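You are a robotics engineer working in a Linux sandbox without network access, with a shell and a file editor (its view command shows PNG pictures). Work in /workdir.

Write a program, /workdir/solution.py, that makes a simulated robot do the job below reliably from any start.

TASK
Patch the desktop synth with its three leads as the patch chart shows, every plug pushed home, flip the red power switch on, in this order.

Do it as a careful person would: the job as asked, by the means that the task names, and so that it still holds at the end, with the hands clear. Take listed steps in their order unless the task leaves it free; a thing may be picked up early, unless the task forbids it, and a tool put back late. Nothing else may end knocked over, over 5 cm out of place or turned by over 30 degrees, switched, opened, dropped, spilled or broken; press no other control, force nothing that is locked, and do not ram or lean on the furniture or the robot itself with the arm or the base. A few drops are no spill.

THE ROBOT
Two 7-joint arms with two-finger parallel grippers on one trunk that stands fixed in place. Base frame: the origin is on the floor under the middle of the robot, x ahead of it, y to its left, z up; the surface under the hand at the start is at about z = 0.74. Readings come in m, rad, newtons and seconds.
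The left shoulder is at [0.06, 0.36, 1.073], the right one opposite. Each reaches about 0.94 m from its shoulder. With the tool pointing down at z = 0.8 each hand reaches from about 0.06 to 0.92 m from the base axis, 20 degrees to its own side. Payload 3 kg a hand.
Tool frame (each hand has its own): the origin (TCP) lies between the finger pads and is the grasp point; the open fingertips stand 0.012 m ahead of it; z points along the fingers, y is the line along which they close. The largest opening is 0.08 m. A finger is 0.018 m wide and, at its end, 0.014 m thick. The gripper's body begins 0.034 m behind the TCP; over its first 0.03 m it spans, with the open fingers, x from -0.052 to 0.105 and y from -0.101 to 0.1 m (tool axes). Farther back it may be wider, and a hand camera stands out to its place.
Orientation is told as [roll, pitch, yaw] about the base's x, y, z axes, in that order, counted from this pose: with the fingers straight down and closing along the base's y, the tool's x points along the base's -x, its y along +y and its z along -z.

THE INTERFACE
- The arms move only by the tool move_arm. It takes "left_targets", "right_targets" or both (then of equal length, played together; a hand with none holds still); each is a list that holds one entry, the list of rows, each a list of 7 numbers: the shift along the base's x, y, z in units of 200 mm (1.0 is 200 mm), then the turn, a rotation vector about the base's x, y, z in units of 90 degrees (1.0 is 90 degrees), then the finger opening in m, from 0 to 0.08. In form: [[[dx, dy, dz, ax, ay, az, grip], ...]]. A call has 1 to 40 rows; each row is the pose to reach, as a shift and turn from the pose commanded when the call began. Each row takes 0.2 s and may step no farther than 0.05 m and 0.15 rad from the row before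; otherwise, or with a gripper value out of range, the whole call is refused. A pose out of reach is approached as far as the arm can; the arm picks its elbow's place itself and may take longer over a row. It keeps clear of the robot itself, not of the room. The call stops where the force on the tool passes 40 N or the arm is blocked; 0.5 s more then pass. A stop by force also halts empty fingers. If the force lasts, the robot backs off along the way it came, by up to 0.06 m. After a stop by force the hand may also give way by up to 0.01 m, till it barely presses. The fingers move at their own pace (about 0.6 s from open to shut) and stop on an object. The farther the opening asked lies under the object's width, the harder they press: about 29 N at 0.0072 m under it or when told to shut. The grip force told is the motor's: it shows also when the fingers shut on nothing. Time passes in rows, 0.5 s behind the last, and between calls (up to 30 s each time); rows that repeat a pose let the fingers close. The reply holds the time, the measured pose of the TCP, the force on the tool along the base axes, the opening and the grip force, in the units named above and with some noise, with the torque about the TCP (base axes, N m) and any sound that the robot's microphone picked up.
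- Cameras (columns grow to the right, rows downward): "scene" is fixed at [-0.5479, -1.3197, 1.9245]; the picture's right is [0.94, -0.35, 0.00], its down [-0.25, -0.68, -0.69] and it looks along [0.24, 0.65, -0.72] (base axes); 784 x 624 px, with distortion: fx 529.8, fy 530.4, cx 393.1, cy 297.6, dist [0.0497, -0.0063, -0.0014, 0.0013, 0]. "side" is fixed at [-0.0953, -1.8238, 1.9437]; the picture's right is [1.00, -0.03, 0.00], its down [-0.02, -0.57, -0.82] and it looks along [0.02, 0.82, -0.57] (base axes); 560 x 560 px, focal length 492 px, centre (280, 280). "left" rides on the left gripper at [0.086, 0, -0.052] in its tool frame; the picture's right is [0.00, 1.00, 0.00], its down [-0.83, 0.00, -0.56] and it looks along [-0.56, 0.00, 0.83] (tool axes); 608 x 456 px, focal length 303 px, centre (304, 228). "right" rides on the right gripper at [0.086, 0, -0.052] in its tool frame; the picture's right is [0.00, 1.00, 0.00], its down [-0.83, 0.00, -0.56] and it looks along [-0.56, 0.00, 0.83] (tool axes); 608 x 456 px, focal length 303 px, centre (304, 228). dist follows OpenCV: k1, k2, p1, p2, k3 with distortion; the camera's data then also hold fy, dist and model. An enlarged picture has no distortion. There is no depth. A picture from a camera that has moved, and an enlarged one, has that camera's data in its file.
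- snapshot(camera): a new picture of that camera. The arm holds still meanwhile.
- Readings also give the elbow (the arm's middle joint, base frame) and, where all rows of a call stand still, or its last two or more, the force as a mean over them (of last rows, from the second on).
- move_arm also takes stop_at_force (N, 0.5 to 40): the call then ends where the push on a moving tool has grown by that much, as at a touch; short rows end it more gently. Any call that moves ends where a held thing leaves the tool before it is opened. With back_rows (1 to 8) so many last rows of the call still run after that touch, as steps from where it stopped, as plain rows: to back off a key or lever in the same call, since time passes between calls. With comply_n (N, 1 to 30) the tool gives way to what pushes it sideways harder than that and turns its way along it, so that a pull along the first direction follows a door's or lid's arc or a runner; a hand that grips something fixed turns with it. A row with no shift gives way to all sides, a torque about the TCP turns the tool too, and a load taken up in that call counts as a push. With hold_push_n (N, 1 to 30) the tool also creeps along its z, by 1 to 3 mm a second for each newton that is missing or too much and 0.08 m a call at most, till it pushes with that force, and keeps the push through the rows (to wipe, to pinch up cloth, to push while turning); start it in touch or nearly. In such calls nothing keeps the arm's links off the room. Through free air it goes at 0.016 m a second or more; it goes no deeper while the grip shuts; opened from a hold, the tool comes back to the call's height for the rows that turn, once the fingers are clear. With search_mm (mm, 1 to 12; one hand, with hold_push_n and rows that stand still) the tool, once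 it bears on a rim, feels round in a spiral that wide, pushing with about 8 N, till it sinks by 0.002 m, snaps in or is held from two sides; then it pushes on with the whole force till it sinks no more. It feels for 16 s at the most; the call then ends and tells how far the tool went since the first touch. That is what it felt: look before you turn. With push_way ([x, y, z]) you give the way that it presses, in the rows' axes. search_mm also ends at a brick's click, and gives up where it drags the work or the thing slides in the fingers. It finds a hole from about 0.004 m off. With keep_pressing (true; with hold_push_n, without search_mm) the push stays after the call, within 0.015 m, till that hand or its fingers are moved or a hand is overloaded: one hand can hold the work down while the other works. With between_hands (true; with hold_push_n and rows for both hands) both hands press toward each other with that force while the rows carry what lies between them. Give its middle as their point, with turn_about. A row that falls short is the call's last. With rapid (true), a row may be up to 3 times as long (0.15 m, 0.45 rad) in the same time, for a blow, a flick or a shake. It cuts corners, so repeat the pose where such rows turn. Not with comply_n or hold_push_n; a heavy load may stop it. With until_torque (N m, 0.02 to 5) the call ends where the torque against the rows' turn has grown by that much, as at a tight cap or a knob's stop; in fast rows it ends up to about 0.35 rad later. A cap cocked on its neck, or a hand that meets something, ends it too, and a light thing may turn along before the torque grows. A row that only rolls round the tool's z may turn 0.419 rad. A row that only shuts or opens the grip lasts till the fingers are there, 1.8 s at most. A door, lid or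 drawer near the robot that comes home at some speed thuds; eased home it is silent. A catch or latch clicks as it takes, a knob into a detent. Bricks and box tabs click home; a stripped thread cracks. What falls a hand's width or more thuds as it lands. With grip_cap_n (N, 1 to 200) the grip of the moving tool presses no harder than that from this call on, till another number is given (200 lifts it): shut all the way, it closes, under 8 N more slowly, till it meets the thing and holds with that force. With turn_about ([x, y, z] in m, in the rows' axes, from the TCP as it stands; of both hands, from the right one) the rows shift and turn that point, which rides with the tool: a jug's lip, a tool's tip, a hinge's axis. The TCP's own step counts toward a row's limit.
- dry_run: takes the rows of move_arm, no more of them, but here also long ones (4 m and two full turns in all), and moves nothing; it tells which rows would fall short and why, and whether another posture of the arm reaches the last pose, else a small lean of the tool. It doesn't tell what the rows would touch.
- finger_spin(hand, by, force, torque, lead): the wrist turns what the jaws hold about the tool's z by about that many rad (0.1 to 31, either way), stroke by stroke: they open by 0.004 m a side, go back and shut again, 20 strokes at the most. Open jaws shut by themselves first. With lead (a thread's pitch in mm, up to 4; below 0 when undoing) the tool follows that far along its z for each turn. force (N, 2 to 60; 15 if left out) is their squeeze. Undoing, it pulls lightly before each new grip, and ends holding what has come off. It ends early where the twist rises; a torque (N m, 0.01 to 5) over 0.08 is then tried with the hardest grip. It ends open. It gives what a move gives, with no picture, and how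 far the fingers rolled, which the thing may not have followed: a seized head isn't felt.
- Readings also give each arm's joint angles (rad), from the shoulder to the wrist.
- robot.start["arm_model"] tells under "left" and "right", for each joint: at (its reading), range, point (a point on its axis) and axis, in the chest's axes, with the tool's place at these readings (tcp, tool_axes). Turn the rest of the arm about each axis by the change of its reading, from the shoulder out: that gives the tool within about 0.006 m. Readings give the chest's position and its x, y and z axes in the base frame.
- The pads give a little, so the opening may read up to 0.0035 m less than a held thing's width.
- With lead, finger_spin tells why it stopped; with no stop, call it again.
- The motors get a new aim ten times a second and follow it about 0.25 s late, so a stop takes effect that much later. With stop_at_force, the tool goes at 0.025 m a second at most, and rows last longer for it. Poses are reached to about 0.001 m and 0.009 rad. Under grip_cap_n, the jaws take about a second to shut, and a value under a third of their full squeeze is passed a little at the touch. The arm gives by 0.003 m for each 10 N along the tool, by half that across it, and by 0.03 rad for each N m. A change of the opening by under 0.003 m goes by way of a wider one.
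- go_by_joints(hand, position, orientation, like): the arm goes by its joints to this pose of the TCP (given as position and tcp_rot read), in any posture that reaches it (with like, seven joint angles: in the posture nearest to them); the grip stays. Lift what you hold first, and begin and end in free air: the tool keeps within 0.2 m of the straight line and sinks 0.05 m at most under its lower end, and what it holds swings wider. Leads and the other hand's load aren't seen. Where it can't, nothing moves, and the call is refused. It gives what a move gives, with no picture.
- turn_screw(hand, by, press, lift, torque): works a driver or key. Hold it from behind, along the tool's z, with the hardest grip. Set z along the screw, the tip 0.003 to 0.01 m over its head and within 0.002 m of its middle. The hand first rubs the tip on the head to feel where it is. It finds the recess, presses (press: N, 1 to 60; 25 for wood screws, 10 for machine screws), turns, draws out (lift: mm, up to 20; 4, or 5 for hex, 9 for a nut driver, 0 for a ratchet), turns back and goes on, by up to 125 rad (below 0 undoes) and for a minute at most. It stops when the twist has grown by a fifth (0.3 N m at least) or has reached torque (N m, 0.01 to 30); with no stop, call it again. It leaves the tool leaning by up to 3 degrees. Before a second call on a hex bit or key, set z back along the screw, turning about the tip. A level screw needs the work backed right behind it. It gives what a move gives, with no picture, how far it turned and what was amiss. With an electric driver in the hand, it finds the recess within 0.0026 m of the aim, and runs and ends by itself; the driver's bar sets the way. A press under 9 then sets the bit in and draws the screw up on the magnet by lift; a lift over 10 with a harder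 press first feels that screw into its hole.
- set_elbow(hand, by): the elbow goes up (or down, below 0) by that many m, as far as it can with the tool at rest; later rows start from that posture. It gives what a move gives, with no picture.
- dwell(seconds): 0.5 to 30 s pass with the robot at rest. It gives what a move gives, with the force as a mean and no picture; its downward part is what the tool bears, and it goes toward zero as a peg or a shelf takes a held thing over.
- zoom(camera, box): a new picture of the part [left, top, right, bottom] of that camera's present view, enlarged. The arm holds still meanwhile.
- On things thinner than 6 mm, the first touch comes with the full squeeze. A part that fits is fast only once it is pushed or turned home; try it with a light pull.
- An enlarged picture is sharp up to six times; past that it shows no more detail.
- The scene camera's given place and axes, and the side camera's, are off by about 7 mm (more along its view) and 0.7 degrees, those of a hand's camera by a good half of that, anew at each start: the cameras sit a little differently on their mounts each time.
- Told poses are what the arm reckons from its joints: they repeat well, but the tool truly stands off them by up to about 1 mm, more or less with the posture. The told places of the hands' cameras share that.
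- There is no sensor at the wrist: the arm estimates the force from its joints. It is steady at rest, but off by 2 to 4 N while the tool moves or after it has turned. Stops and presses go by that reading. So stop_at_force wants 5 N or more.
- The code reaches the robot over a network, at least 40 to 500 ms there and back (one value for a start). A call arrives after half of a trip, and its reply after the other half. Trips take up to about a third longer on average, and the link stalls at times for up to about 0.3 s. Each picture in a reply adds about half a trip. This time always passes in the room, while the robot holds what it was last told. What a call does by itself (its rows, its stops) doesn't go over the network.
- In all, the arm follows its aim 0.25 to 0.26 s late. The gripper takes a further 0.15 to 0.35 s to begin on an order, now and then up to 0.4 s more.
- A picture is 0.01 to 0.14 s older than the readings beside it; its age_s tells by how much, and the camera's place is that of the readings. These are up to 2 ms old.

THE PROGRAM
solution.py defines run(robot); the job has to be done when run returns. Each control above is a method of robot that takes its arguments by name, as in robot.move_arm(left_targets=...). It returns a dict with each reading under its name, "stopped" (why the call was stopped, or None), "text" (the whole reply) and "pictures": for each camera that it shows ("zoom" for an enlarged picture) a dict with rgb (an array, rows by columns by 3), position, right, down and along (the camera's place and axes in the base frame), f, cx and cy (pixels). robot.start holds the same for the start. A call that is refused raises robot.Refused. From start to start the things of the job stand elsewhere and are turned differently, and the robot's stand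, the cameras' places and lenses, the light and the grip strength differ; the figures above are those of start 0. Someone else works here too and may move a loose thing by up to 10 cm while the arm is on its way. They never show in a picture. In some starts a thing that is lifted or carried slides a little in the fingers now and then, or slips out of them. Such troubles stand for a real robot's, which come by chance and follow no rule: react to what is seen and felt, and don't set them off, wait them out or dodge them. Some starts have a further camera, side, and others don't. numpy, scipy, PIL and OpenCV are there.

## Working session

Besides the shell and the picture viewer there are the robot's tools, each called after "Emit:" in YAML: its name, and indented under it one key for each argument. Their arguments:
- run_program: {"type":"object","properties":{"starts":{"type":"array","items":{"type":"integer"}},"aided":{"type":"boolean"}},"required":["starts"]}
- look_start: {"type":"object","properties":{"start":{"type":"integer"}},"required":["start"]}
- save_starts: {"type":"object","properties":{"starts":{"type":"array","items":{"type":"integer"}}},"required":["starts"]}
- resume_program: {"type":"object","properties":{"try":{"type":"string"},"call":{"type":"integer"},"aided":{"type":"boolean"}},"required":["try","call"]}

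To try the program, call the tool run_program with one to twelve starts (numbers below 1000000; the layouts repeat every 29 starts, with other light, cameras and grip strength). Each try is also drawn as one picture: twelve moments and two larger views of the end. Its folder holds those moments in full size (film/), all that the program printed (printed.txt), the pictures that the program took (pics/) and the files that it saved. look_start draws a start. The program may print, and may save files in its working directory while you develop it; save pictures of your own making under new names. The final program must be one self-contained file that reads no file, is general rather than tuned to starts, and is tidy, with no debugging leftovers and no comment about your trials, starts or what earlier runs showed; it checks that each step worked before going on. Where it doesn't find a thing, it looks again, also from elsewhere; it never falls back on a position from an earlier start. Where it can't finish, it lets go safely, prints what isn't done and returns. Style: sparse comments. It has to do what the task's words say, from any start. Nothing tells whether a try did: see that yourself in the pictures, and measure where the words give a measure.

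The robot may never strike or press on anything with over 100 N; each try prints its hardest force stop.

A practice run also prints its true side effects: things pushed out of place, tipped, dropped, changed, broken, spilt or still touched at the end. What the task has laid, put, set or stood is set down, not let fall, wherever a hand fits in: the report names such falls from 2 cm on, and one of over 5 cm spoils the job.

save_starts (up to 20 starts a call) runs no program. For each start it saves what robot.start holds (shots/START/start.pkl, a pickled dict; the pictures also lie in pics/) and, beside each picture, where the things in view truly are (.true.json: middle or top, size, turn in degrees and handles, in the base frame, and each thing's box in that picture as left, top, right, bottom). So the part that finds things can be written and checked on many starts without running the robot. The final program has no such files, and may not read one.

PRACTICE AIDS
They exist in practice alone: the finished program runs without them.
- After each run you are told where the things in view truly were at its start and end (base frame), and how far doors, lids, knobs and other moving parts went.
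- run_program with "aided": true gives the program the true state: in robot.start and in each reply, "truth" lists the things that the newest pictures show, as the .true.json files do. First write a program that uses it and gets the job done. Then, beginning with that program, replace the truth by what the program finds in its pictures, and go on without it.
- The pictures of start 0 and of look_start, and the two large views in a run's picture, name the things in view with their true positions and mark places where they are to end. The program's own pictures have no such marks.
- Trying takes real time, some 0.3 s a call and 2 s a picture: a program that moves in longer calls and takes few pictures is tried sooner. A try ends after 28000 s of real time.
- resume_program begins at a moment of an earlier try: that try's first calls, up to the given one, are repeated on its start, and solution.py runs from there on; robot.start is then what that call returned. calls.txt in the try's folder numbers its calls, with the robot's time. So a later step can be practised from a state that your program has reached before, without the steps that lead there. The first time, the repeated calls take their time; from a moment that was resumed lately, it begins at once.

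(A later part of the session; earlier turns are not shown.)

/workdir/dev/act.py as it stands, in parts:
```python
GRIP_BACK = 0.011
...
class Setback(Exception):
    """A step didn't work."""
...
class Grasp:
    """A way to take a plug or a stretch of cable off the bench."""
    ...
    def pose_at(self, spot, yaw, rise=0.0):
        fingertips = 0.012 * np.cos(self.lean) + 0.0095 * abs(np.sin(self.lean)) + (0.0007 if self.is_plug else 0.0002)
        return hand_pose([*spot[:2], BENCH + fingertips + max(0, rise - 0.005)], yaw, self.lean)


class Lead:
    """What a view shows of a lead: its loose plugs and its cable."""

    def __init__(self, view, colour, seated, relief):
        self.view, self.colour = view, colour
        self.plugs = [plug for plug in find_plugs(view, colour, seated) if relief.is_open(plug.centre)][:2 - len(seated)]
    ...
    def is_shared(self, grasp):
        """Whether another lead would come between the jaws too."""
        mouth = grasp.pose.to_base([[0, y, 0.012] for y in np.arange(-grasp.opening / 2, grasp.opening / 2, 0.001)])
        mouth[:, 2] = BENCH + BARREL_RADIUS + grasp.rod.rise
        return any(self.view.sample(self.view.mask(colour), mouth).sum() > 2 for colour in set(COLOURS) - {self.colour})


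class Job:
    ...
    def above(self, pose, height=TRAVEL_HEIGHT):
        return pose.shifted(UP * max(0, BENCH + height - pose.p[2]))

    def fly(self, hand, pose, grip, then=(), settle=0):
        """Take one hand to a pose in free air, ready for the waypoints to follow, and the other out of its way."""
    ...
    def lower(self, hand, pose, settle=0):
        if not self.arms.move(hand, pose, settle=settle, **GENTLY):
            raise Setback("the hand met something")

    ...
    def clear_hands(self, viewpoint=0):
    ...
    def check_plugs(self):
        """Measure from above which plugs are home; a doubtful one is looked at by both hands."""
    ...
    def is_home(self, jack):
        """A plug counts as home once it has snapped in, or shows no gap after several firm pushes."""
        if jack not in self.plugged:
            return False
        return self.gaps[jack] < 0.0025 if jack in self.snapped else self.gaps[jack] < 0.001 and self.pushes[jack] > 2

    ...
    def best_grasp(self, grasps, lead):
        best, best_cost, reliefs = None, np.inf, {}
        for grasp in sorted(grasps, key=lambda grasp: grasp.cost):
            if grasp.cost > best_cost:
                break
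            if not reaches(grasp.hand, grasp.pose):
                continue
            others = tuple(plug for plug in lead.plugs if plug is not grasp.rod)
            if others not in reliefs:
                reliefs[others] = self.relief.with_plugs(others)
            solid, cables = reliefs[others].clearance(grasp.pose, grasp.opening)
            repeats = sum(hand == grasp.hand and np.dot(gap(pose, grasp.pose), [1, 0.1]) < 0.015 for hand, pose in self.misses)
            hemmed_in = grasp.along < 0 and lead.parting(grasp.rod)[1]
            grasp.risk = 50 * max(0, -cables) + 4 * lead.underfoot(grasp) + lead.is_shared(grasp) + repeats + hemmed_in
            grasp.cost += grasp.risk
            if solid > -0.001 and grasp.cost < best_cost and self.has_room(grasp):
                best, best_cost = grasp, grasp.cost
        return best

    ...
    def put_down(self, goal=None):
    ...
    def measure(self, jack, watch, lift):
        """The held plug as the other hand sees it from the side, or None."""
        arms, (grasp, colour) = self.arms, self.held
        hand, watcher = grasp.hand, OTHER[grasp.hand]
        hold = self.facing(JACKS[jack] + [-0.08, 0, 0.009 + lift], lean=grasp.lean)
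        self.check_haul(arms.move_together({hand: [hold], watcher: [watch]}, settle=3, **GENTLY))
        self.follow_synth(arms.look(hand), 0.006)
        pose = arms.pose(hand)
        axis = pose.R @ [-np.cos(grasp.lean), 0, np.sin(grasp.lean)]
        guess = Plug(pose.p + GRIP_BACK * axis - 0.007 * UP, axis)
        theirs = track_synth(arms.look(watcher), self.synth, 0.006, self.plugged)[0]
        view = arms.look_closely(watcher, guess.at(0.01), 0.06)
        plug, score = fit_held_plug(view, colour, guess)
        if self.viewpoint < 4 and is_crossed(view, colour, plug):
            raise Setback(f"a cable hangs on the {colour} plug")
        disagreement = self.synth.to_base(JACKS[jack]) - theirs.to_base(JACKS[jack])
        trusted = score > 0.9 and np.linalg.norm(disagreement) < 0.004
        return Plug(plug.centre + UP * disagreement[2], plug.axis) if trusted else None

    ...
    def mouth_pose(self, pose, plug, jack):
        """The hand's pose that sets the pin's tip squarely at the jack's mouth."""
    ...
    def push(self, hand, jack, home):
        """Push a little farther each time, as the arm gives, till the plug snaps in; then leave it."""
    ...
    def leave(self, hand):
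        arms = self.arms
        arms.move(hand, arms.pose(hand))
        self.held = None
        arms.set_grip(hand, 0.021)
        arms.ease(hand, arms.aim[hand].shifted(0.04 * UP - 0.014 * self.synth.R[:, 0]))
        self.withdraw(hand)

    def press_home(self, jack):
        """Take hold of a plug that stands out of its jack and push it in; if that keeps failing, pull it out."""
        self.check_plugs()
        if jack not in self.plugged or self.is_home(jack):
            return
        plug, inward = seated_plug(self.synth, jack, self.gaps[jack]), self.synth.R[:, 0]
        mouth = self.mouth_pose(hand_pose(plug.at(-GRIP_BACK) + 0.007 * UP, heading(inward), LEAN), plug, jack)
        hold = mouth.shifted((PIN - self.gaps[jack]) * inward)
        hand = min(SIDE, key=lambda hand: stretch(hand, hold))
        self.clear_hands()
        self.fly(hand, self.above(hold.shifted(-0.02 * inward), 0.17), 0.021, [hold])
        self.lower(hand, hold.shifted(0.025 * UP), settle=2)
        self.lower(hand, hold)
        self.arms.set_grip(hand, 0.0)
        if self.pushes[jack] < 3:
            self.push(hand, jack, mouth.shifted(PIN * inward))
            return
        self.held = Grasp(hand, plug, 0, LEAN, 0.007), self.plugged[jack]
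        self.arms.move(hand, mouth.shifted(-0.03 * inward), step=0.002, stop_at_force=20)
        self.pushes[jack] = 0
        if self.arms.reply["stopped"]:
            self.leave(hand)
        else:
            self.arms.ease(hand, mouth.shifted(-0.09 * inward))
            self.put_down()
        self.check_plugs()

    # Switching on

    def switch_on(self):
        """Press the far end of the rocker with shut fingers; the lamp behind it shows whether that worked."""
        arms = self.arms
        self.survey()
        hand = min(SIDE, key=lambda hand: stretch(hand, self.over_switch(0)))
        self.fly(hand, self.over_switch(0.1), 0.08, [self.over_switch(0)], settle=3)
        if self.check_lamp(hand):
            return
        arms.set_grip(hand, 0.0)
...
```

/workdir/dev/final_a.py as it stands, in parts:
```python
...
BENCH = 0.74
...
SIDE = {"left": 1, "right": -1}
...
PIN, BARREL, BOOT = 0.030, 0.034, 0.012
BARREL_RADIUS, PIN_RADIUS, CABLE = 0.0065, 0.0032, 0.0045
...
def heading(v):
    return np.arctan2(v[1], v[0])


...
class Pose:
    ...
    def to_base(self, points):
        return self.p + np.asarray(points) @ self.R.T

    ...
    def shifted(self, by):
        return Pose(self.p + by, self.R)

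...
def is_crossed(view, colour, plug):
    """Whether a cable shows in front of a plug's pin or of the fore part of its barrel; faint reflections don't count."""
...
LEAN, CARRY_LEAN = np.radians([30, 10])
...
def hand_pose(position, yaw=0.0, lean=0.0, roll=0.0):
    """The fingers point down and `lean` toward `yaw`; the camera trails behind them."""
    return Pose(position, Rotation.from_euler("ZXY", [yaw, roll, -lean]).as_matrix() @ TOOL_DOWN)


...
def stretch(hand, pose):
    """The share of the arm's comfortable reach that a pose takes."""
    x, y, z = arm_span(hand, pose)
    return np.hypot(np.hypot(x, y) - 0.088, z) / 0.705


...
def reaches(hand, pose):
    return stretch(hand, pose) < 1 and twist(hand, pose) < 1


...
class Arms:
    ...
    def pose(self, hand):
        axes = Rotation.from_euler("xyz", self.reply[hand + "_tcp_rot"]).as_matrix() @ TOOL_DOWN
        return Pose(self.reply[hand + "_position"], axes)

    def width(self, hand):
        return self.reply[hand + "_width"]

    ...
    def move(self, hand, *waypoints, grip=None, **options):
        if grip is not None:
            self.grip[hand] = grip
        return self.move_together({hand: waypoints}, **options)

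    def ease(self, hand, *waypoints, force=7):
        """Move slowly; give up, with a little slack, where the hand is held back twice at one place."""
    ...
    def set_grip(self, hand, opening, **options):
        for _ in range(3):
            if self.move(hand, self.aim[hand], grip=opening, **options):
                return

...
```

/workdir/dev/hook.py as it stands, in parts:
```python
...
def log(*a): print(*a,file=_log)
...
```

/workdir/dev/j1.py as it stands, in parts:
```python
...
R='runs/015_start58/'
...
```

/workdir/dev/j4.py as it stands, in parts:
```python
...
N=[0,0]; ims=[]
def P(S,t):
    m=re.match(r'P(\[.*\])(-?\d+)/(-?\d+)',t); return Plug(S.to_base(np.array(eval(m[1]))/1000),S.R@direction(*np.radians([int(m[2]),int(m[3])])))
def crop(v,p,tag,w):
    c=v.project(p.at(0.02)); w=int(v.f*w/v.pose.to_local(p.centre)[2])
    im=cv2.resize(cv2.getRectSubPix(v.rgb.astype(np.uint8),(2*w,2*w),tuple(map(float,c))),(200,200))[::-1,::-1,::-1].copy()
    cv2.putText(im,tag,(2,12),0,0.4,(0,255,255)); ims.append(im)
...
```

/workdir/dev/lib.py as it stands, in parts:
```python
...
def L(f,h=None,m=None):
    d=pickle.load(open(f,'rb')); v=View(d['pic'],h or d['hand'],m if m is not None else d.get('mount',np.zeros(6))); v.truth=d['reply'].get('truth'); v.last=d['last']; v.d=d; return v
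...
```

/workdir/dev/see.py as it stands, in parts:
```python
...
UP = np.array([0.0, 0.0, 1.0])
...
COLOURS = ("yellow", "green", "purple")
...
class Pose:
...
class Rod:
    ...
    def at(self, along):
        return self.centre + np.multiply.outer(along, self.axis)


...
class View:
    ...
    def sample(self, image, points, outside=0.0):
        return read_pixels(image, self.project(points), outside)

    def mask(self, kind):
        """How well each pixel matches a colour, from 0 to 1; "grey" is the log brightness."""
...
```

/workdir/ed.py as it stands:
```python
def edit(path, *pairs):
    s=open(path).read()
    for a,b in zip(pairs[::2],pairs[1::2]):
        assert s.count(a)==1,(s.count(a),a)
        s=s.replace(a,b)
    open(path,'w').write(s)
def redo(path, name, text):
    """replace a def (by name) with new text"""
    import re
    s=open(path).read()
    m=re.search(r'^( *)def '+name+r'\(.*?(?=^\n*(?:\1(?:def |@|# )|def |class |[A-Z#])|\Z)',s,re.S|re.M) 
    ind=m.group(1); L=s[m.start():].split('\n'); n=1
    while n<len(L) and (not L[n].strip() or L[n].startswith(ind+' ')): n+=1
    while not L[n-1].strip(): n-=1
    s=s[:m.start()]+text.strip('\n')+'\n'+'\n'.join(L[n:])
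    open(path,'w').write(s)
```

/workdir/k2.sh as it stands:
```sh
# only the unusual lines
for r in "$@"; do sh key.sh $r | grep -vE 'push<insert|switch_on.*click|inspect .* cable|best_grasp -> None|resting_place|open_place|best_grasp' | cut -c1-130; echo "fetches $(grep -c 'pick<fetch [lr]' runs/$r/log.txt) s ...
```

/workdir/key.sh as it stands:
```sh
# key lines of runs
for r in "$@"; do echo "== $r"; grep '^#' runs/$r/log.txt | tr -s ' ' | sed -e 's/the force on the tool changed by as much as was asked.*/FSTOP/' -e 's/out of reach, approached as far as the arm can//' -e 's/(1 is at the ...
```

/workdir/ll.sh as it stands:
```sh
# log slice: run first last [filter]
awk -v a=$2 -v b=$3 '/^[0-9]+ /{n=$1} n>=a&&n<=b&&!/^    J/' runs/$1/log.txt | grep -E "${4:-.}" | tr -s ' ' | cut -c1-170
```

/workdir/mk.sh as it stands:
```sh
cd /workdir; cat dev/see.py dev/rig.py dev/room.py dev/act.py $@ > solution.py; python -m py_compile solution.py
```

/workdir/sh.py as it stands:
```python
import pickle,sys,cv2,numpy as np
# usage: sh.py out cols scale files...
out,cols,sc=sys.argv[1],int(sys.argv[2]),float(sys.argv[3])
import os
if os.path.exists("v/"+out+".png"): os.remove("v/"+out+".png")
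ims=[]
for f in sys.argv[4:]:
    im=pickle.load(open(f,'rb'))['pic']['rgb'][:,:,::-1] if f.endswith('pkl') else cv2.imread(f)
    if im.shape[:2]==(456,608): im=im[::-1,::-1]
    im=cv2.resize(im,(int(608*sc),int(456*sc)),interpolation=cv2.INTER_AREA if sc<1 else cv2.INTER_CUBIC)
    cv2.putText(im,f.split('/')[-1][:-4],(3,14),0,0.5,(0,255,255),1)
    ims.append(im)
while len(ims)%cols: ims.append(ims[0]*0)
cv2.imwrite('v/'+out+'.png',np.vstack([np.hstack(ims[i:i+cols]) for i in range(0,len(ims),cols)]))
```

```bash
cd /workdir && sh ll.sh 034_start524 102 182 | grep -v 'clear_hands' | cut -c1-125; ls runs/034_start524/p1[2-6]*
```

```text
102 t226 fly<straddle l [728.8 211.1 931.1] [ 0.1 -5.7 -39.7] F [-2.5, -1.5, 1.0] w27.6
102 t226 fly<straddle r [ 420.8 -548.7 1099.5] [-0.2 0.2 0.4] F [-1.8, -1.8, 0.8] w79.5
103 t232 straddle<pick l [728.3 210.6 828.1] [ 0.1 -5.7 -39.7] F [0.6, 1.0, 1.8] w27.6
104 zoom left straddle<pick
105 t235 straddle<pick l [727. 210.3 770.1] [ 0.1 -5.7 -39.7] F [-0.1, 0.7, 2.0] w27.6
106 t238 straddle<pick l [727.4 210.1 754. ] [ 0.1 -5.7 -39.7] F [0.7, -1.0, -0.8] w27.6
107 t240 pick<fetch l [727.4 210.1 754.1] [ 0.1 -5.7 -39.7] F [0.9, -0.9, -0.7] w13.5
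108 t241 pick<fetch l [727.4 210. 754. ] [ 0.1 -5.7 -39.7] F [0.6, -1.0, -0.9] w12.9
109 t243 put_down<fetch l [727. 210.4 795.6] [ 0.1 -5.7 -39.7] F [-0.2, 0.7, -2.6] w12.9
110 t250 put_down<fetch l [567.9 211.1 795.8] [ 0.1 -5.8 -39.7] F [-0.1, -0.9, 1.1] w12.9
111 t252 put_down<fetch l [568.4 230.7 795.6] [ -0.1 -6. -19.7] F [-2.0, -0.1, 1.3] w12.9
112 t254 put_down<fetch l [568.2 230.6 772.5] [ -0.1 -6. -19.8] F [0.1, 0.9, 0.1] w12.9
113 t256 put_down<fetch l [568.7 229.6 766.3] [ -0.1 -6. -19.8] F [0.4, 0.1, 0.3] w12.9
# 113 put_down<fetch !! ["stopped in row 8 (left hand): the force on the tool changed by as much as was asked; the commanded 
114 t257 let_go<put_down l [568.2 230.8 766.1] [ -0.1 -6. -19.8] F [0.7, -0.5, -1.2] w27.9
115 t258 let_go<put_down l [567.8 230.5 779.9] [ -0.1 -6. -19.8] F [0.7, 0.3, -2.0] w27.9
116 t260 let_go<put_down l [567.7 230.6 779.9] [ -0.2 -6. -19.8] F [0.8, 0.3, -1.8] w39.9
117 t267 withdraw<let_go l [568.1 230.3 960.1] [ 0.3 -9.8 -19.9] F [-0.6, -1.1, -0.4] w39.9
119 snapshot left survey<patch
120 snapshot right survey<patch
121 zoom left inspect<patch
# 121 t270 inspect purple -> purple ['P[-151, 309, 6]-2/0', 'P[-158, 293, 6]-24/0'] cable19
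# 121 t270 best_grasp -> G(right P[-158, 293, 6]-24/0 skew30 lean30 op42 c2.8)
# 121 t270 landing FILTER OUT -> -0.1840
122 t275 fly<straddle l [ 419.9 550.3 1099.3] [ 0. -0.2 0.2] F [-2.0, -0.4, 2.0] w79.8
122 t275 fly<straddle r [570.2 222.5 929.8] [ -0.2 -30. 5.6] F [-0.1, -0.8, -1.3] w42.6
123 t281 straddle<pick r [569.5 223.5 831. ] [ -0.2 -30. 5.6] F [1.0, 0.0, 0.9] w42.6
124 zoom right straddle<pick
125 t285 straddle<pick r [568.6 226.7 772.3] [ -0.2 -30.1 5.6] F [-1.3, -0.6, -0.1] w42.6
126 t288 straddle<pick r [568.5 227. 758.4] [ -0.3 -30.2 5.6] F [-0.1, -0.1, 3.4] w42.6
127 t291 pick<bring r [568.8 226.8 755.7] [ 0.2 -29.9 5.7] F [1.1, 0.5, 0.2] w13.8
128 t292 pick<bring r [568.8 226.8 755.7] [ 0.2 -29.9 5.7] F [1.1, 0.1, 0.0] w13.2
129 t294 bring<patch r [569. 225.2 795.3] [ 0.2 -29.9 5.7] F [0.0, 0.6, -1.0] w13.2
130 t296 bring<patch r [559.6 224.8 813. ] [ 0.2 -29.9 5.7] F [-1.0, -0.5, -1.0] w13.2
131 t304 bring<patch r [ 551.9 224.3 1011.6] [ 0.3 -17.1 1.9] F [0.2, -1.3, 1.1] w13.2
132 t309 bring<patch r [ 547.3 224.9 1120. ] [ 0.2 -9.8 0. ] F [-1.0, 0.9, -0.5] w13.2
133 t318 bring<patch r [ 567.6 25.7 1120. ] [ 0.3 -9.7 -0.1] F [0.8, 0.7, 0.7] w13.2
134 t327 bring<patch r [ 587.4 -172.7 1119.4] [ 0.3 -9.8 -0.1] F [-0.9, 0.7, -0.5] w13.2
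135 t330 bring<patch r [ 596.1 -257.2 1119.7] [ 0.3 -9.7 -0.1] F [0.4, -0.3, -1.3] w13.2
136 t337 bring<patch r [ 635.6 -196.8 889.9] [ 0. -29.7 -0.2] F [0.5, -1.5, -3.1] w13.2
137 snapshot right confirm_synth<insert
138 t338 go_by_joints<prepare l [ 419.5 549.7 1099.8] [ 0. -0.1 0.1] F [0.1, -0.4, 2.1] w79.8
139 t340 go_by_joints<prepare l [ 420.2 549.7 1100. ] [ 0. -0.1 0. ] F [-0.5, -1.2, 2.5] w79.8
140 t344 insert<patch l [646. -7.9 960.4] [ 0.2 -29.7 -90.8] F [1.2, -0.9, -2.7] w79.8
141 t348 measure<insert l [646.2 -7.3 868.4] [ 0.3 -29.8 -90.6] F [0.9, 0.5, 1.4] w79.8
141 t348 measure<insert r [ 655.3 -198.4 802.2] [ 0.2 -30.3 -0.3] F [-0.7, -0.3, 0.1] w13.2
142 snapshot right measure<insert
143 snapshot left measure<insert
144 zoom left measure<insert
# 144 t348 fit_held_plug purple -> P[-58, -124, 54]0/-0 1.1936545
145 t351 enter<insert r [ 658.9 -197.9 782.3] [ 0.2 -30.3 -0.8] F [-0.1, 0.6, -0.1] w13.2
146 t354 enter<insert r [ 678.3 -197.6 783.3] [ -0.1 -30.8 -0.3] F [-3.2, -2.0, 0.0] w13.2
147 snapshot left enter<insert
# 147 t354 enter right FILTER OUT -> True
148 t356 push<insert r [ 679. -197.3 783. ] [ -0.1 -30.8 -0.2] F [0.9, 0.1, -0.8] w13.2
# 148 push<insert !! ["stopped in row 4 (right hand): the force on the tool changed by as much as was asked; the commanded po
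149 t357 push<insert r [ 679. -197.3 782.9] [ -0.1 -30.8 -0.2] F [1.0, 0.7, -0.2] w18.0
150 t358 push<insert r [ 679. -197.2 782.9] [ -0.1 -30.8 -0.2] F [1.3, 0.5, -0.2] w12.6
151 t360 push<insert r [ 680.2 -198. 782.7] [ -0.1 -30.8 -0.2] F [-0.7, -0.3, -0.1] w12.3
# 151 push<insert !! ["stopped in row 4 (right hand): the force on the tool changed by as much as was asked; the commanded po
152 t361 push<insert r [ 680.2 -197.9 782.9] [ 0.3 -30.4 -0.3] F [0.3, 0.6, 0.5] w18.6
153 t362 push<insert r [ 680.2 -197.8 782.9] [ 0.3 -30.3 -0.4] F [0.1, 0.2, 0.4] w12.3
154 t365 push<insert r [ 696.9 -198.4 779.9] [ 0.3 -29.7 -0.5] F [-10.7, -0.8, 0.7] w12.3
155 t366 push<insert r [ 698.9 -198.5 780.6] [ 0.3 -29.8 -0.4] F [-11.6, -0.1, -0.1] w12.3
156 t367 push<insert r [ 701.7 -198.4 780.6] [ 0.3 -29.7 -0.6] F [-11.3, -0.6, -0.2] w12.3
157 t368 leave<push r [ 701.3 -198.6 780.6] [ 0.6 -29.3 -0.7] F [-0.2, 0.9, -0.1] w12.3
158 t369 leave<push r [ 701.3 -198.6 780.8] [ 0.6 -29.3 -0.7] F [0.1, 0.9, -0.1] w21.3
159 t372 leave<push r [ 687.1 -198.3 820.6] [ 0.6 -29.3 -0.7] F [0.4, -0.4, -1.2] w21.3
160 t378 withdraw<leave r [ 687.3 -198.1 960.2] [ 0.3 -10. -0.5] F [-1.4, -1.5, 0.7] w21.3
163 snapshot left survey<check_plugs
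164 snapshot right survey<check_plugs
165 t386 fly<check_plugs l [ 419.7 550.1 1100.2] [-0.1 -0.1 -0.2] F [-1.6, 1.2, 4.3] w79.8
165 t386 fly<check_plugs r [ 677.1 -132.3 939.6] [0.1 5.7 3.5] F [-3.2, -1.9, -0.7] w80.1
166 zoom right check_plugs<press_home
# 166 t386 standing_out LFO OUT green -> -0.0013
# 166 t386 standing_out OSC OUT yellow -> -0.0014
# 166 t386 standing_out FILTER OUT purple -> 0.0277
169 snapshot left survey<check_plugs
170 snapshot right survey<check_plugs
171 t396 fly<check_plugs l [672.4 -52. 939.5] [0.3 5.8 3.2] F [-2.6, 0.4, 5.3] w79.8
171 t396 fly<check_plugs r [ 420.5 -550.2 1100.3] [-0.1 0. -0.4] F [-1.9, -0.9, 0.5] w80.1
172 zoom left check_plugs<press_home
# 172 t396 standing_out LFO OUT green -> -0.0016
# 172 t396 standing_out OSC OUT yellow -> -0.0017
# 172 t396 standing_out FILTER OUT purple -> 0.0280
175 t404 fly<press_home l [ 420.5 549.1 1100.7] [-0.2 0.4 -0.1] F [-2.1, 0.0, 4.2] w79.8
175 t404 fly<press_home r [ 676.5 -206.9 910.6] [ -0.4 -29.6 3.6] F [-1.0, -0.8, 1.0] w21.3
176 t410 press_home r [ 696.6 -206.2 805.9] [ -0.4 -29.6 3.6] F [1.0, 1.7, -0.8] w21.3
177 t412 press_home r [ 697.2 -205.5 780.6] [ -0.2 -30.3 3.5] F [-1.2, -1.0, 0.7] w21.3
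178 t413 press_home r [ 697.2 -205.5 780.6] [ -0.2 -30.3 3.5] F [-1.4, -1.0, 0.9] w0.0
179 t416 push<press_home r [ 718.9 -204.8 781.6] [ -0.3 -30.1 3.4] F [-2.8, -1.1, 0.3] w0.0
180 t417 push<press_home r [ 726.2 -203.3 782.8] [ -0.3 -30. 3.4] F [-8.9, -0.5, 5.3] w0.0
181 t419 push<press_home r [ 727.7 -203.5 782.9] [ -0.3 -29.8 3.5] F [-11.3, -0.4, 6.8] w0.0
182 t420 push<press_home r [ 729.4 -203.3 783.3] [ -0.3 -29.8 3.5] F [-15.8, -1.2, 6.5] w0.0
runs/034_start524/p120.pkl
runs/034_start524/p121.pkl
runs/034_start524/p124.pkl
runs/034_start524/p137.pkl
runs/034_start524/p142.pkl
runs/034_start524/p143.pkl
runs/034_start524/p144.pkl
runs/034_start524/p147.pkl
runs/034_start524/p163.pkl
runs/034_start524/p164.pkl
runs/034_start524/p166.pkl
runs/034_start524/p169.pkl
```

```bash
cd /workdir && R=runs/034_start524; python sh.py a 3 0.8 $R/p143.pkl $R/p144.pkl $R/p147.pkl $R/p164.pkl $R/p166.pkl $R/p172.pkl
```

```text
(no output)
```

View /workdir/v/a.png

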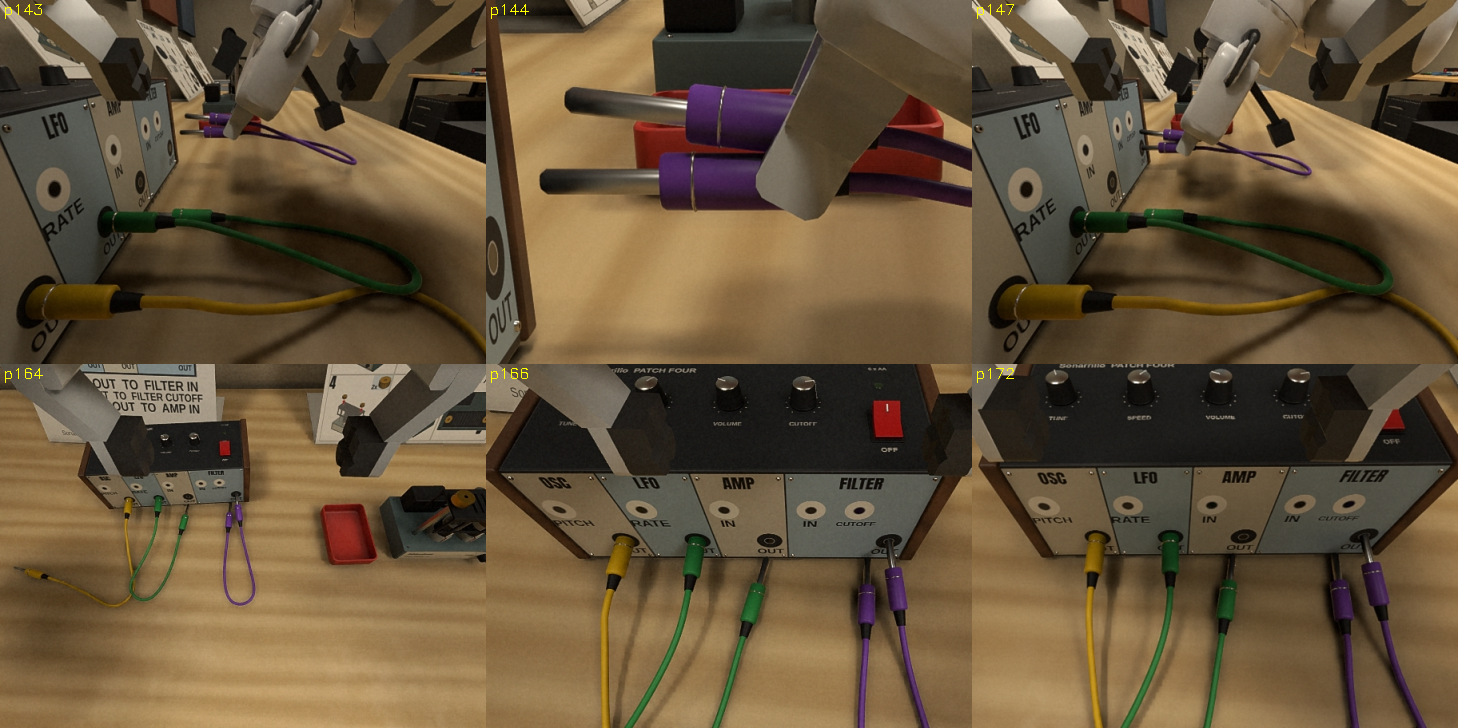

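```bash
cd /workdir && grep -n '^def \|^class ' dev/see.py | tr '\n' ' '; awk '/^def fit_held_plug/,/^def sees_switch/' dev/see.py | head -120
```

```text
29:def unit(v): 33:def turn(vector): 37:def heading(v): 41:def direction(yaw, pitch=0.0): 45:def disc(radius): 49:def plane_grid(origin, across, down, columns, rows): 53:class Pose: 72:class Rod: 82:class Plug(Rod): 95:class View: 145:def read_pixels(image, pixels, outside=0.0): 152:def find_synth(views): 177:def guess_synth(views): 185:def level_patch(synth, place, reach): 190:def sees_switch(view, synth, reach): 194:def lamp_is_lit(view, synth): 199:def find_jacks(view, synth, reach, taken=()): 227:def jack_errors(view, jacks, synth): 231:def upright(synth, z): 235:def track_synth(view, synth, reach, taken=(), height_doubt=0.001): 252:def confirm_guess(views, guesses, taken): 262:def calibrate(views, synth): 289:def read_chart(view, synth): 329:class Outline: 349:def barrel_outline(view, plug): 354:def boot_outline(view, plug): 358:def colour_edges(view, colour, points, normals, reach): 374:def fit_plug(views, colour, guess, spread, reach): 414:def patch(alongs, asides): 419:def bench_grid(step, height): 424:def find_plugs(view, colour, ignore=()): 462:def tail_score(view, colour, plug): 473:def find_cable(view, colour): 489:def perch(view, other, colour, rod): 499:def shift_into_sight(view, other, colour, rod, thickness): 508:def fit_held_plug(view, colour, guess): 548:def is_crossed(view, colour, plug): 557:def seated_plug(synth, jack, out=0.0): 561:def sees_plug(view, synth, jack, colour): 565:def standing_out(view, synth, jack, colour): def fit_held_plug(view, colour, guess):
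    """A plug between the fingers, seen from the side, and a score up to 2. It is sought in the guess's upright plane."""
    step, half = 0.00025, 0.07
    sight = unit(guess.centre - view.pose.p)
    upward = unit(np.cross(guess.axis, sight))
    upward *= np.sign(upward[2])
    span = np.arange(-half, half + step / 2, step)
    grid = plane_grid(guess.centre, guess.axis, upward, span, span)
    mask = view.sample(view.mask(colour), grid)
    shades = np.log(view.sample(view.rgb, grid) + 12)

    def points(alongs, heights):
        return np.array([a + 1j * h for a in alongs for h in heights]) * 0.001

    front = points((11, 13, 15), (-5.5, -3, 0, 3, 5.5))
    rear = points((-15.5, -14), (-5, -3))
    around = np.r_[points((11, 13, 15), (-7.5, 7.5)), points((19, 20), (-5, -2, 0, 2, 5)), points((-20, -24), (-2, 0, 2))]
    pin_edges = points(range(19, 45, 2), (-3.15, 3.15))
    barrel_edges = points((10, 12, 14, 15), (-6.5, 6.5))
    boot_edges = np.r_[points((-20,), (-4.1, 4.1)), points((-23,), (-3.75, 3.75)), points((-26,), (-3.4, 3.4))]

    best = np.zeros(3)
    for blur, widths, counts in ((2.5, (0.012, 0.009, 0.42), (17, 25, 25)), (1.5, (0.002, 0.0015, 0.06), (9, 13, 13)),
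                                 (1.0, (0.0005, 0.0004, 0.015), (5, 9, 9))):
        slope = np.linalg.norm(np.gradient(cv2.GaussianBlur(shades, (0, 0), blur), axis=0), axis=2) * blur
        edge, soft = slope / (slope + 0.15), cv2.GaussianBlur(mask, (0, 0), 1.5 * blur)
        trials = best + np.array(list(itertools.product(*(np.linspace(-w, w, n) for w, n in zip(widths, counts)))))

        def mean(image, shape):
            moved = shape * np.exp(1j * trials[:, 2:]) + trials[:, :1] + 1j * trials[:, 1:2]
            return read_pixels(image, (np.stack([moved.real, moved.imag], -1) + half) / step).mean(1)

        scores = (0.8 * mean(soft, front) + 0.2 * mean(soft, rear) - 0.8 * mean(soft, around)
                  + mean(edge, np.r_[pin_edges, barrel_edges, boot_edges]))
        best = trials[scores.argmax()]
    across = unit(np.cross(UP, guess.axis))
    rise = upward - sight * (upward @ across) / (sight @ across)
    return Plug(guess.at(best[0]) + best[1] * rise, guess.axis + np.tan(best[2]) * rise), scores.max()


def is_crossed(view, colour, plug):
    """Whether a cable shows in front of a plug's pin or of the fore part of its barrel; faint reflections don't count."""
    for other in COLOURS:
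        line = plug.at(np.arange(0.028 if other == colour else 0.005, 0.045, 0.001))
        if np.sum(view.sample(view.mask(other), line) ** 3) > 1.6:
            return True
    return False


def seated_plug(synth, jack, out=0.0):
    return Plug(synth.to_base(JACKS[jack] - [BARREL / 2 + out, 0, 0]), synth.R[:, 0])


def sees_plug(view, synth, jack, colour):
    return view.sample(view.mask(colour), seated_plug(synth, jack).at(np.linspace(-0.012, 0.012, 9))).mean() > 0.4


def standing_out(view, synth, jack, colour):
    """How far the plug in a jack is from being home; infinite if none shows clearly."""
    spread = np.array([0.004, 0.001, 0.0003, 0.02, 0.01])
    plug, quality = max((fit_plug([view], colour, seated_plug(synth, jack, out), spread, 0.003)
                         for out in np.arange(0, PIN, 0.005)), key=lambda fit: fit[1])
    return -synth.to_local(plug.centre)[0] - BARREL / 2 if quality > 0.4 else np.inf
```

```bash
cd /workdir && cat dev/lib.py; grep -l is_crossed dev/[a-z][0-9].py; cat $(grep -l is_crossed dev/[a-z][0-9].py | head -1); du -sh runs; nproc; df -h . | tail -1
```

```text
import pickle,glob,time,os
for _f in ('see','rig','room','act'):
    if os.path.exists(f'/workdir/dev/{_f}.py'): exec(compile(open(f'/workdir/dev/{_f}.py').read(),f'/workdir/dev/{_f}.py','exec'))
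np.set_printoptions(precision=1,suppress=True,linewidth=200)
def L(f,h=None,m=None):
    d=pickle.load(open(f,'rb')); v=View(d['pic'],h or d['hand'],m if m is not None else d.get('mount',np.zeros(6))); v.truth=d['reply'].get('truth'); v.last=d['last']; v.d=d; return v
def tplugs(truth,col):
    out=[]
    for t in truth or []:
        if t['name']==col+' synth plug':
            d=direction(np.radians(t['yaw']+90),np.radians(t['tilt']-90)); out.append(Plug(np.array(t['centre'])-0.009*d,d))
    return out
def plan_img(views,rel=None):
    g=bench_grid(0.002,0); ims=[v.sample(v.rgb,g) for v in views]
    im=ims[0] if len(ims)==1 else np.where(g[...,1:2]>0,ims[0],ims[1])
    im=np.ascontiguousarray(im[...,::-1].clip(0,255).astype(np.uint8))
    if rel is not None:
        for lo,c in((0.005,(255,255,0)),(0.05,(0,255,0)),(0.15,(255,0,255))):
            cv2.drawContours(im,cv2.findContours((rel.heights>lo).astype(np.uint8),cv2.RETR_LIST,1)[0],-1,c,1)
    return im
dev/j4.py
exec(open('dev/lib.py').read())
import re,sys
N=[0,0]; ims=[]
def P(S,t):
    m=re.match(r'P(\[.*\])(-?\d+)/(-?\d+)',t); return Plug(S.to_base(np.array(eval(m[1]))/1000),S.R@direction(*np.radians([int(m[2]),int(m[3])])))
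def crop(v,p,tag,w):
    c=v.project(p.at(0.02)); w=int(v.f*w/v.pose.to_local(p.centre)[2])
    im=cv2.resize(cv2.getRectSubPix(v.rgb.astype(np.uint8),(2*w,2*w),tuple(map(float,c))),(200,200))[::-1,::-1,::-1].copy()
    cv2.putText(im,tag,(2,12),0,0.4,(0,255,255)); ims.append(im)
for run in sys.argv[1:]:
    for l in open(f'runs/{run}/log.txt'):
        m=re.match(r'# (\d+) t\d+ fit_held_plug (\w+) -> (P.*?) [\d.]+$',l)
        if m:
            v=L(f'runs/{run}/p{int(m[1]):03d}.pkl'); N[0]+=1; p=P(Pose(*v.d['synth']),m[3])
            if is_crossed(v,m[2],p): print('HELD',run,m[1]); crop(v,p,'H'+run[9:]+' '+m[1],0.05)
        m=re.match(r'# (\d+) t\d+ inspect (\w+) -> \w+ (\[.*\]) cable',l)
        if m:
            v=L(f'runs/{run}/p{int(m[1]):03d}.pkl'); ld=Lead.__new__(Lead); ld.view,ld.colour=v,m[2]
            for t in eval(m[3]):
                N[1]+=1; p=P(Pose(*v.d['synth']),t)
                if ld.is_covered(p): crop(v,p,run[9:]+' '+m[1],0.06)
print(N,len(ims))
while len(ims)%8: ims.append(ims[0]*0)
cv2.imwrite('v/a.png',np.vstack([np.hstack(ims[i:i+8]) for i in range(0,len(ims),8)][:5]))
13G	runs
2
/dev/vda        252G   14G   68G  17% /
```

```bash
cd /workdir && python - <<'E'
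from ed import *
edit('dev/see.py','''def seated_plug(synth''','''def is_doubled(view, plug):
    """Whether a second barrel shows right above or below a held plug's."""
    lines = [plug.at(np.arange(0.006, 0.03, 0.001)) + rise * UP for rise in (0.01, 0.013, 0.016, -0.01, -0.013, -0.016)]
    return any((view.sample(view.mask(colour), np.reshape(lines, (2, 3, -1, 3))) > 0.5).all(1).sum() > 4 for colour in COLOURS)


def seated_plug(synth''')
open('dev/j7.py','w').write('''
exec(open('dev/j4.py').read().split('for run in')[0])
for f in sorted(glob.glob('runs/0[123]*/log.txt')):
    run=f.split('/')[1]
    if run<'018': continue
    for l in open(f):
        m=re.match(r'# (\\d+) t\\d+ fit_held_plug (\\w+) -> (P.*?) [\\d.]+$',l)
        if m:
            v=L(f'runs/{run}/p{int(m[1]):03d}.pkl'); N[0]+=1; p=P(Pose(*v.d['synth']),m[3])
            if is_doubled(v,p): print('HELD',run,m[1],m[2]); crop(v,p,'H'+run[9:]+' '+m[1],0.05)
print(N,len(ims))
while len(ims)%8: ims.append(ims[0]*0)
cv2.imwrite('v/a.png',np.vstack([np.hstack(ims[i:i+8]) for i in range(0,len(ims),8)][:3]))
''')
E
python dev/j7.py | tail -30
```

```text
HELD 024_start377 150 purple
HELD 024_start383 165 purple
HELD 024_start390 65 green
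HELD 031_start107 185 yellow
HELD 031_start380 102 yellow
HELD 031_start380 370 yellow
HELD 031_start409 46 green
HELD 031_start409 359 yellow
HELD 031_start415 181 purple
HELD 032_start165 212 yellow
HELD 032_start252 175 yellow
HELD 032_start438 102 yellow
HELD 032_start438 170 purple
HELD 032_start444 177 purple
HELD 032_start467 131 yellow
HELD 032_start467 201 purple
HELD 032_start467 209 purple
HELD 032_start467 213 purple
HELD 032_start473 219 purple
HELD 032_start496 101 yellow
HELD 034_start522 44 green
HELD 034_start524 86 yellow
HELD 034_start525 44 green
HELD 034_start525 196 purple
HELD 034_start527 189 green
HELD 034_start528 126 purple
HELD 034_start530 123 yellow
HELD 034_start531 228 green
HELD 034_start571 219 purple
[396, 0] 52
```

View /workdir/v/a.png

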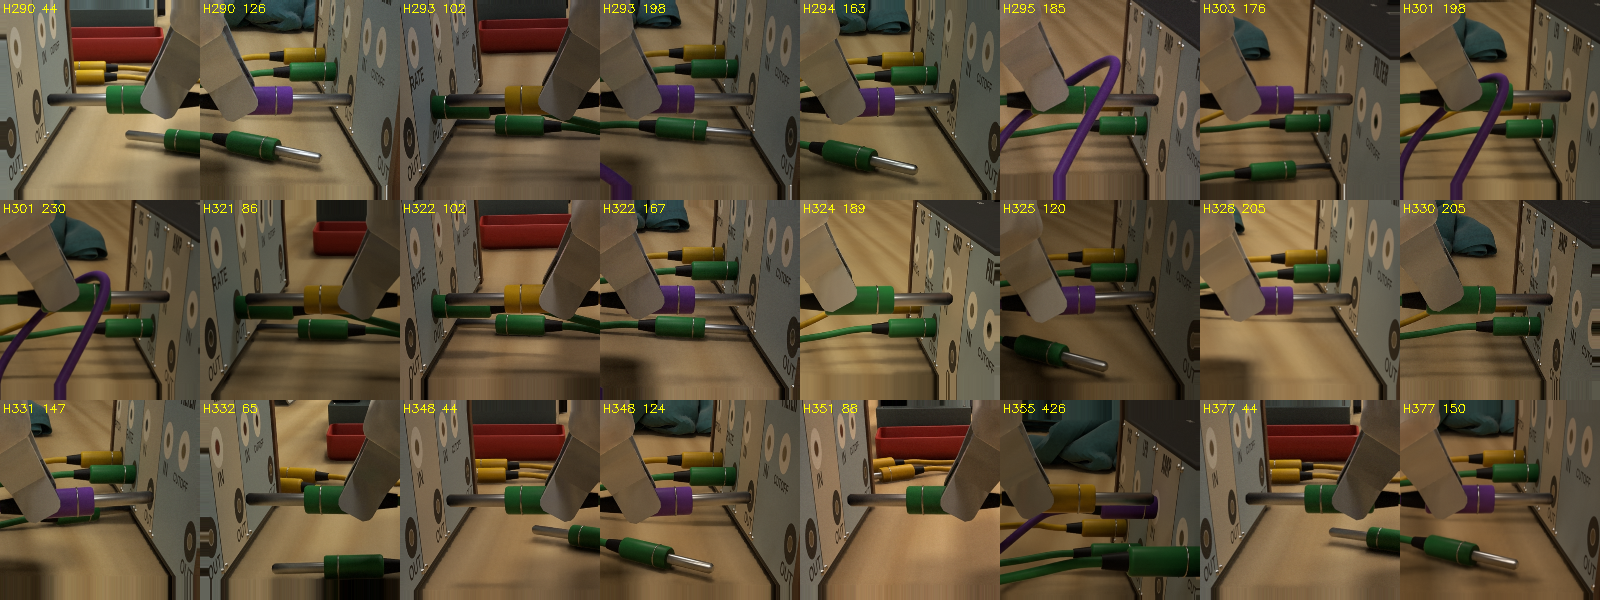

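```bash
cd /workdir && python - <<'E'
from ed import *
redo('dev/see.py','is_doubled','''
def is_doubled(view, colour, plug):
    """Whether the lead's other barrel shows right on top of a held plug's."""
    lines = np.array([plug.at(np.arange(0, 0.03, 0.001)) + rise * UP for rise in (0.01, 0.014, 0.018)])
    return (view.sample(view.mask(colour), lines) > 0.5).all(0).sum() > 4
''')
edit('dev/j7.py','is_doubled(v,p)','is_doubled(v,m[2],p)')
E
python dev/j7.py | tail -30
```

```text
HELD 034_start524 144 purple
[396, 0] 1
```

```bash
cd /workdir && python - <<'E'
from ed import *
edit('dev/act.py','''        if self.viewpoint < 4 and is_crossed(view, colour, plug):
            raise Setback(f"a cable hangs on the {colour} plug")
''','''        if self.viewpoint < 4 and (is_crossed(view, colour, plug) or is_doubled(view, colour, plug)):
            raise Setback(f"something lies on the {colour} plug")
''',
'''        return hand_pose([*spot[:2], BENCH + fingertips + max(0, rise - 0.005)], yaw, self.lean)
''','''        return hand_pose([*spot[:2], BENCH + fingertips + max(0, rise - 0.005)], yaw, self.lean)

    def mouth(self):
        """Points on the bench between the open fingertips."""
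        points = self.pose.to_base([[0, y, 0.012] for y in np.arange(-self.opening / 2, self.opening / 2, 0.001)])
        points[:, 2] = BENCH + BARREL_RADIUS + self.rod.rise
        return points
''',
'''        mouth = grasp.pose.to_base([[0, y, 0.012] for y in np.arange(-grasp.opening / 2, grasp.opening / 2, 0.001)])
        mouth[:, 2] = BENCH + BARREL_RADIUS + grasp.rod.rise
        return any(self.view.sample(self.view.mask(colour), mouth).sum() > 2 for colour in set(COLOURS) - {self.colour})
''','''        return any(self.view.sample(self.view.mask(colour), grasp.mouth()).sum() > 2 for colour in set(COLOURS) - {self.colour})

    def takes_both(self, grasp):
        """Whether one more of this lead's plugs would come between the jaws."""
        return any(np.linalg.norm(plug.at(np.arange(-0.015, 0.045, 0.002))[:, None] - grasp.mouth(), axis=2).min() < 0.004
                   for plug in self.plugs if plug is not grasp.rod)
''',
'''            if not reaches(grasp.hand, grasp.pose):
                continue
''','''            if not reaches(grasp.hand, grasp.pose) or lead.takes_both(grasp):
                continue
''')
redo('dev/act.py','press_home','''
    def press_home(self, jack):
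        """Push in a plug that stands out of its jack; pull it out if it only hangs there or if pushing keeps failing."""
        self.check_plugs()
        if jack not in self.plugged or self.is_home(jack):
            return
        plug, inward = seated_plug(self.synth, jack, self.gaps[jack]), self.synth.R[:, 0]
        mouth = self.mouth_pose(hand_pose(plug.at(-GRIP_BACK) + 0.007 * UP, heading(inward), LEAN), plug, jack)
        hold = mouth.shifted((PIN - self.gaps[jack]) * inward)
        hand = min(SIDE, key=lambda hand: stretch(hand, hold))
        if self.take_hold(hand, hold) == 0 and self.pushes[jack] < 3:
            self.push(hand, jack, mouth.shifted(PIN * inward))
            return
        self.held = Grasp(hand, plug, 0, LEAN, 0.007), self.plugged[jack]
        self.arms.move(hand, mouth.shifted(-0.03 * inward), step=0.002, stop_at_force=20)
        self.pushes[jack] = 0
        if self.arms.reply["stopped"]:
            self.leave(hand)
        else:
            self.arms.ease(hand, mouth.shifted(-0.09 * inward))
            self.put_down()
        self.check_plugs()

    def take_hold(self, hand, pose):
        """Grip a plug that sticks in a jack; tells how far it droops."""
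        self.clear_hands()
        self.fly(hand, self.above(pose.shifted(-0.02 * self.synth.R[:, 0]), 0.17), 0.021, [pose])
        self.lower(hand, pose.shifted(0.025 * UP), settle=2)
        for droop in (0, 0.01, 0.02):
            self.lower(hand, pose.shifted(-droop * UP))
            self.arms.set_grip(hand, 0.0)
            if self.arms.width(hand) > 0.009:
                return droop
            self.arms.set_grip(hand, 0.021)
        self.leave(hand)
        raise Setback("the plug isn't in the fingers")
''')
E
for r in 542 531 525 571 522 523 526 527 528 529 530; do sh k2.sh 034_start$r; done | cut -c1-120
```

```text
== 034_start542
24 t39 pinch -> right
319 out  0.0007 -0.0016 0.0001 0.0000 0.0030 0.0008 -0.0003 -0.0019 0.0004 -0.0003 -0.0001 0.0007
fetches 2 snaps 6
== 034_start531
24 t44 pinch -> right
40 free<patch !! ['stopped in row 25 (left hand): the arm was blocked (arm near the other arm); the commanded pose is no
40 SETBACK the hand met something free<patch
42 put_down !! ['right hand : row 2 (row 2: the arm would meet the other arm; short by 0.004 m and 0.0 rad)']
43 put_down !! ['right hand : row 1 (row 1: the arm would meet the other arm; short by 0.003 m and 0.0 rad)']
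52 t118 pinch -> right
216 straddle<pick !! ["stopped in row 11 (left hand): FSTOP
328 out  -0.0011 -0.0005 -0.0014 0.0002 -0.0001 0.0009
fetches 0 snaps 6
== 034_start525
125 out  -0.0022 0.0028 -0.0016 0.0027
141 t318 pinch -> left
237 t559 way_out -> [0. 0. 0.] [-0. 0. -0.]
361 out  -0.0020 -0.0015 0.0003 0.0033 0.0032 0.0008 -0.0019 -0.0017 0.0006 -0.0002 -0.0002 0.0008
fetches 4 snaps 6
== 034_start571
9 SETBACK the synth has moved calibrate
17 SETBACK the synth has moved calibrate
41 t64 pinch -> right
188 bring<patch !! ['stopped in row 6 (right hand): the held thing left the tool; the commanded pose is now the measured
192 SETBACK the purple lead isn't in the fingers check_hold<bring
219 t541 fit_held_plug purple -> P[-67, -125, 54]-0/-0 1.0345896
247 comb<fetch !! ["stopped in row 26 (right hand): FSTOP
374 out  -0.0006 -0.0015 0.0009 -0.0001 -0.0001 -0.0001
fetches 2 snaps 6
== 034_start522
125 t299 fit_held_plug purple -> P[-62, -125, 54]-0/0 1.0874287
153 out  -0.0005 -0.0018 0.0091 0.0001 -0.0020 0.0092
161 push<press_home !! ["stopped in row 3 (right hand): FSTOP
164 push<press_home !! ["stopped in row 2 (right hand): FSTOP
167 push<press_home !! ['heard: snap', "stopped in row 8 (right hand): FSTOP
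196 enter<insert !! ["stopped in row 11 (left hand): FSTOP
198 t433 enter left FILTER CUTOFF -> False
296 out  -0.0005 -0.0017 -0.0015 0.0001 0.0010 -0.0003
fetches 0 snaps 6
== 034_start523
289 out  -0.0014 -0.0016 -0.0014 -0.0001 -0.0005 0.0052 -0.0008 -0.0019 -0.0006 -0.0002 -0.0005 0.0053 -0.0016 -0.0016 -
304 SETBACK the lamp stays dark switch_on
322 SETBACK the lamp stays dark switch_on
340 SETBACK the lamp stays dark switch_on
fetches 0 snaps 6
== 034_start526
195 out  -0.0018 -0.0016 0.0076 -0.0018 -0.0018 0.0076
331 out  -0.0018 -0.0016 -0.0015 0.0030 0.0007 -0.0002 -0.0017 -0.0018 inf -0.0002 0.0006 -0.0002
fetches 4 snaps 6
== 034_start527
170 t440 way_out -> [0. 0. 0.] [-0. 0. -0.]
175 straddle<pick !! ["stopped in row 11 (left hand): FSTOP
292 out  -0.0019 -0.0011 -0.0005 0.0010 0.0009 -0.0002
fetches 2 snaps 6
== 034_start528
273 out  -0.0013 -0.0014 0.0008 0.0000 -0.0001 0.0083 -0.0010 -0.0012 0.0008 -0.0003 -0.0004 0.0081
280 push<press_home !! ["stopped in row 3 (right hand): FSTOP
299 out  -0.0013 -0.0006 0.0008 0.0033 -0.0001 -0.0004 -0.0009 -0.0013 inf -0.0002 -0.0004 -0.0005
fetches 0 snaps 6
== 034_start529
178 t429 stray_lead green -> yellow ['P[-218, 38, 7]-154/0'] cable21
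200 t481 way_out -> [0. 0. 0.] [-0. -0. -0.]
205 straddle<pick !! ["stopped in row 6 (right hand): FSTOP
209 SETBACK the hand met something straddle<pick
240 straddle<pick !! ["stopped in row 11 (left hand): FSTOP
351 enter<insert !! ["stopped in row 12 (left hand): FSTOP
353 t829 enter left FILTER IN -> False
381 out  -0.0013 -0.0015 -0.0016 0.0043 0.0042 -0.0006 -0.0021 -0.0018 -0.0007 0.0010 0.0007 -0.0007
fetches 10 snaps 6
== 034_start530
74 put_down<fetch !! ["stopped in row 8 (right hand): FSTOP
300 out  -0.0012 -0.0016 -0.0008 0.0029 0.0003 -0.0002 -0.0013 -0.0017 inf -0.0001 0.0002 -0.0001
fetches 4 snaps 6
```

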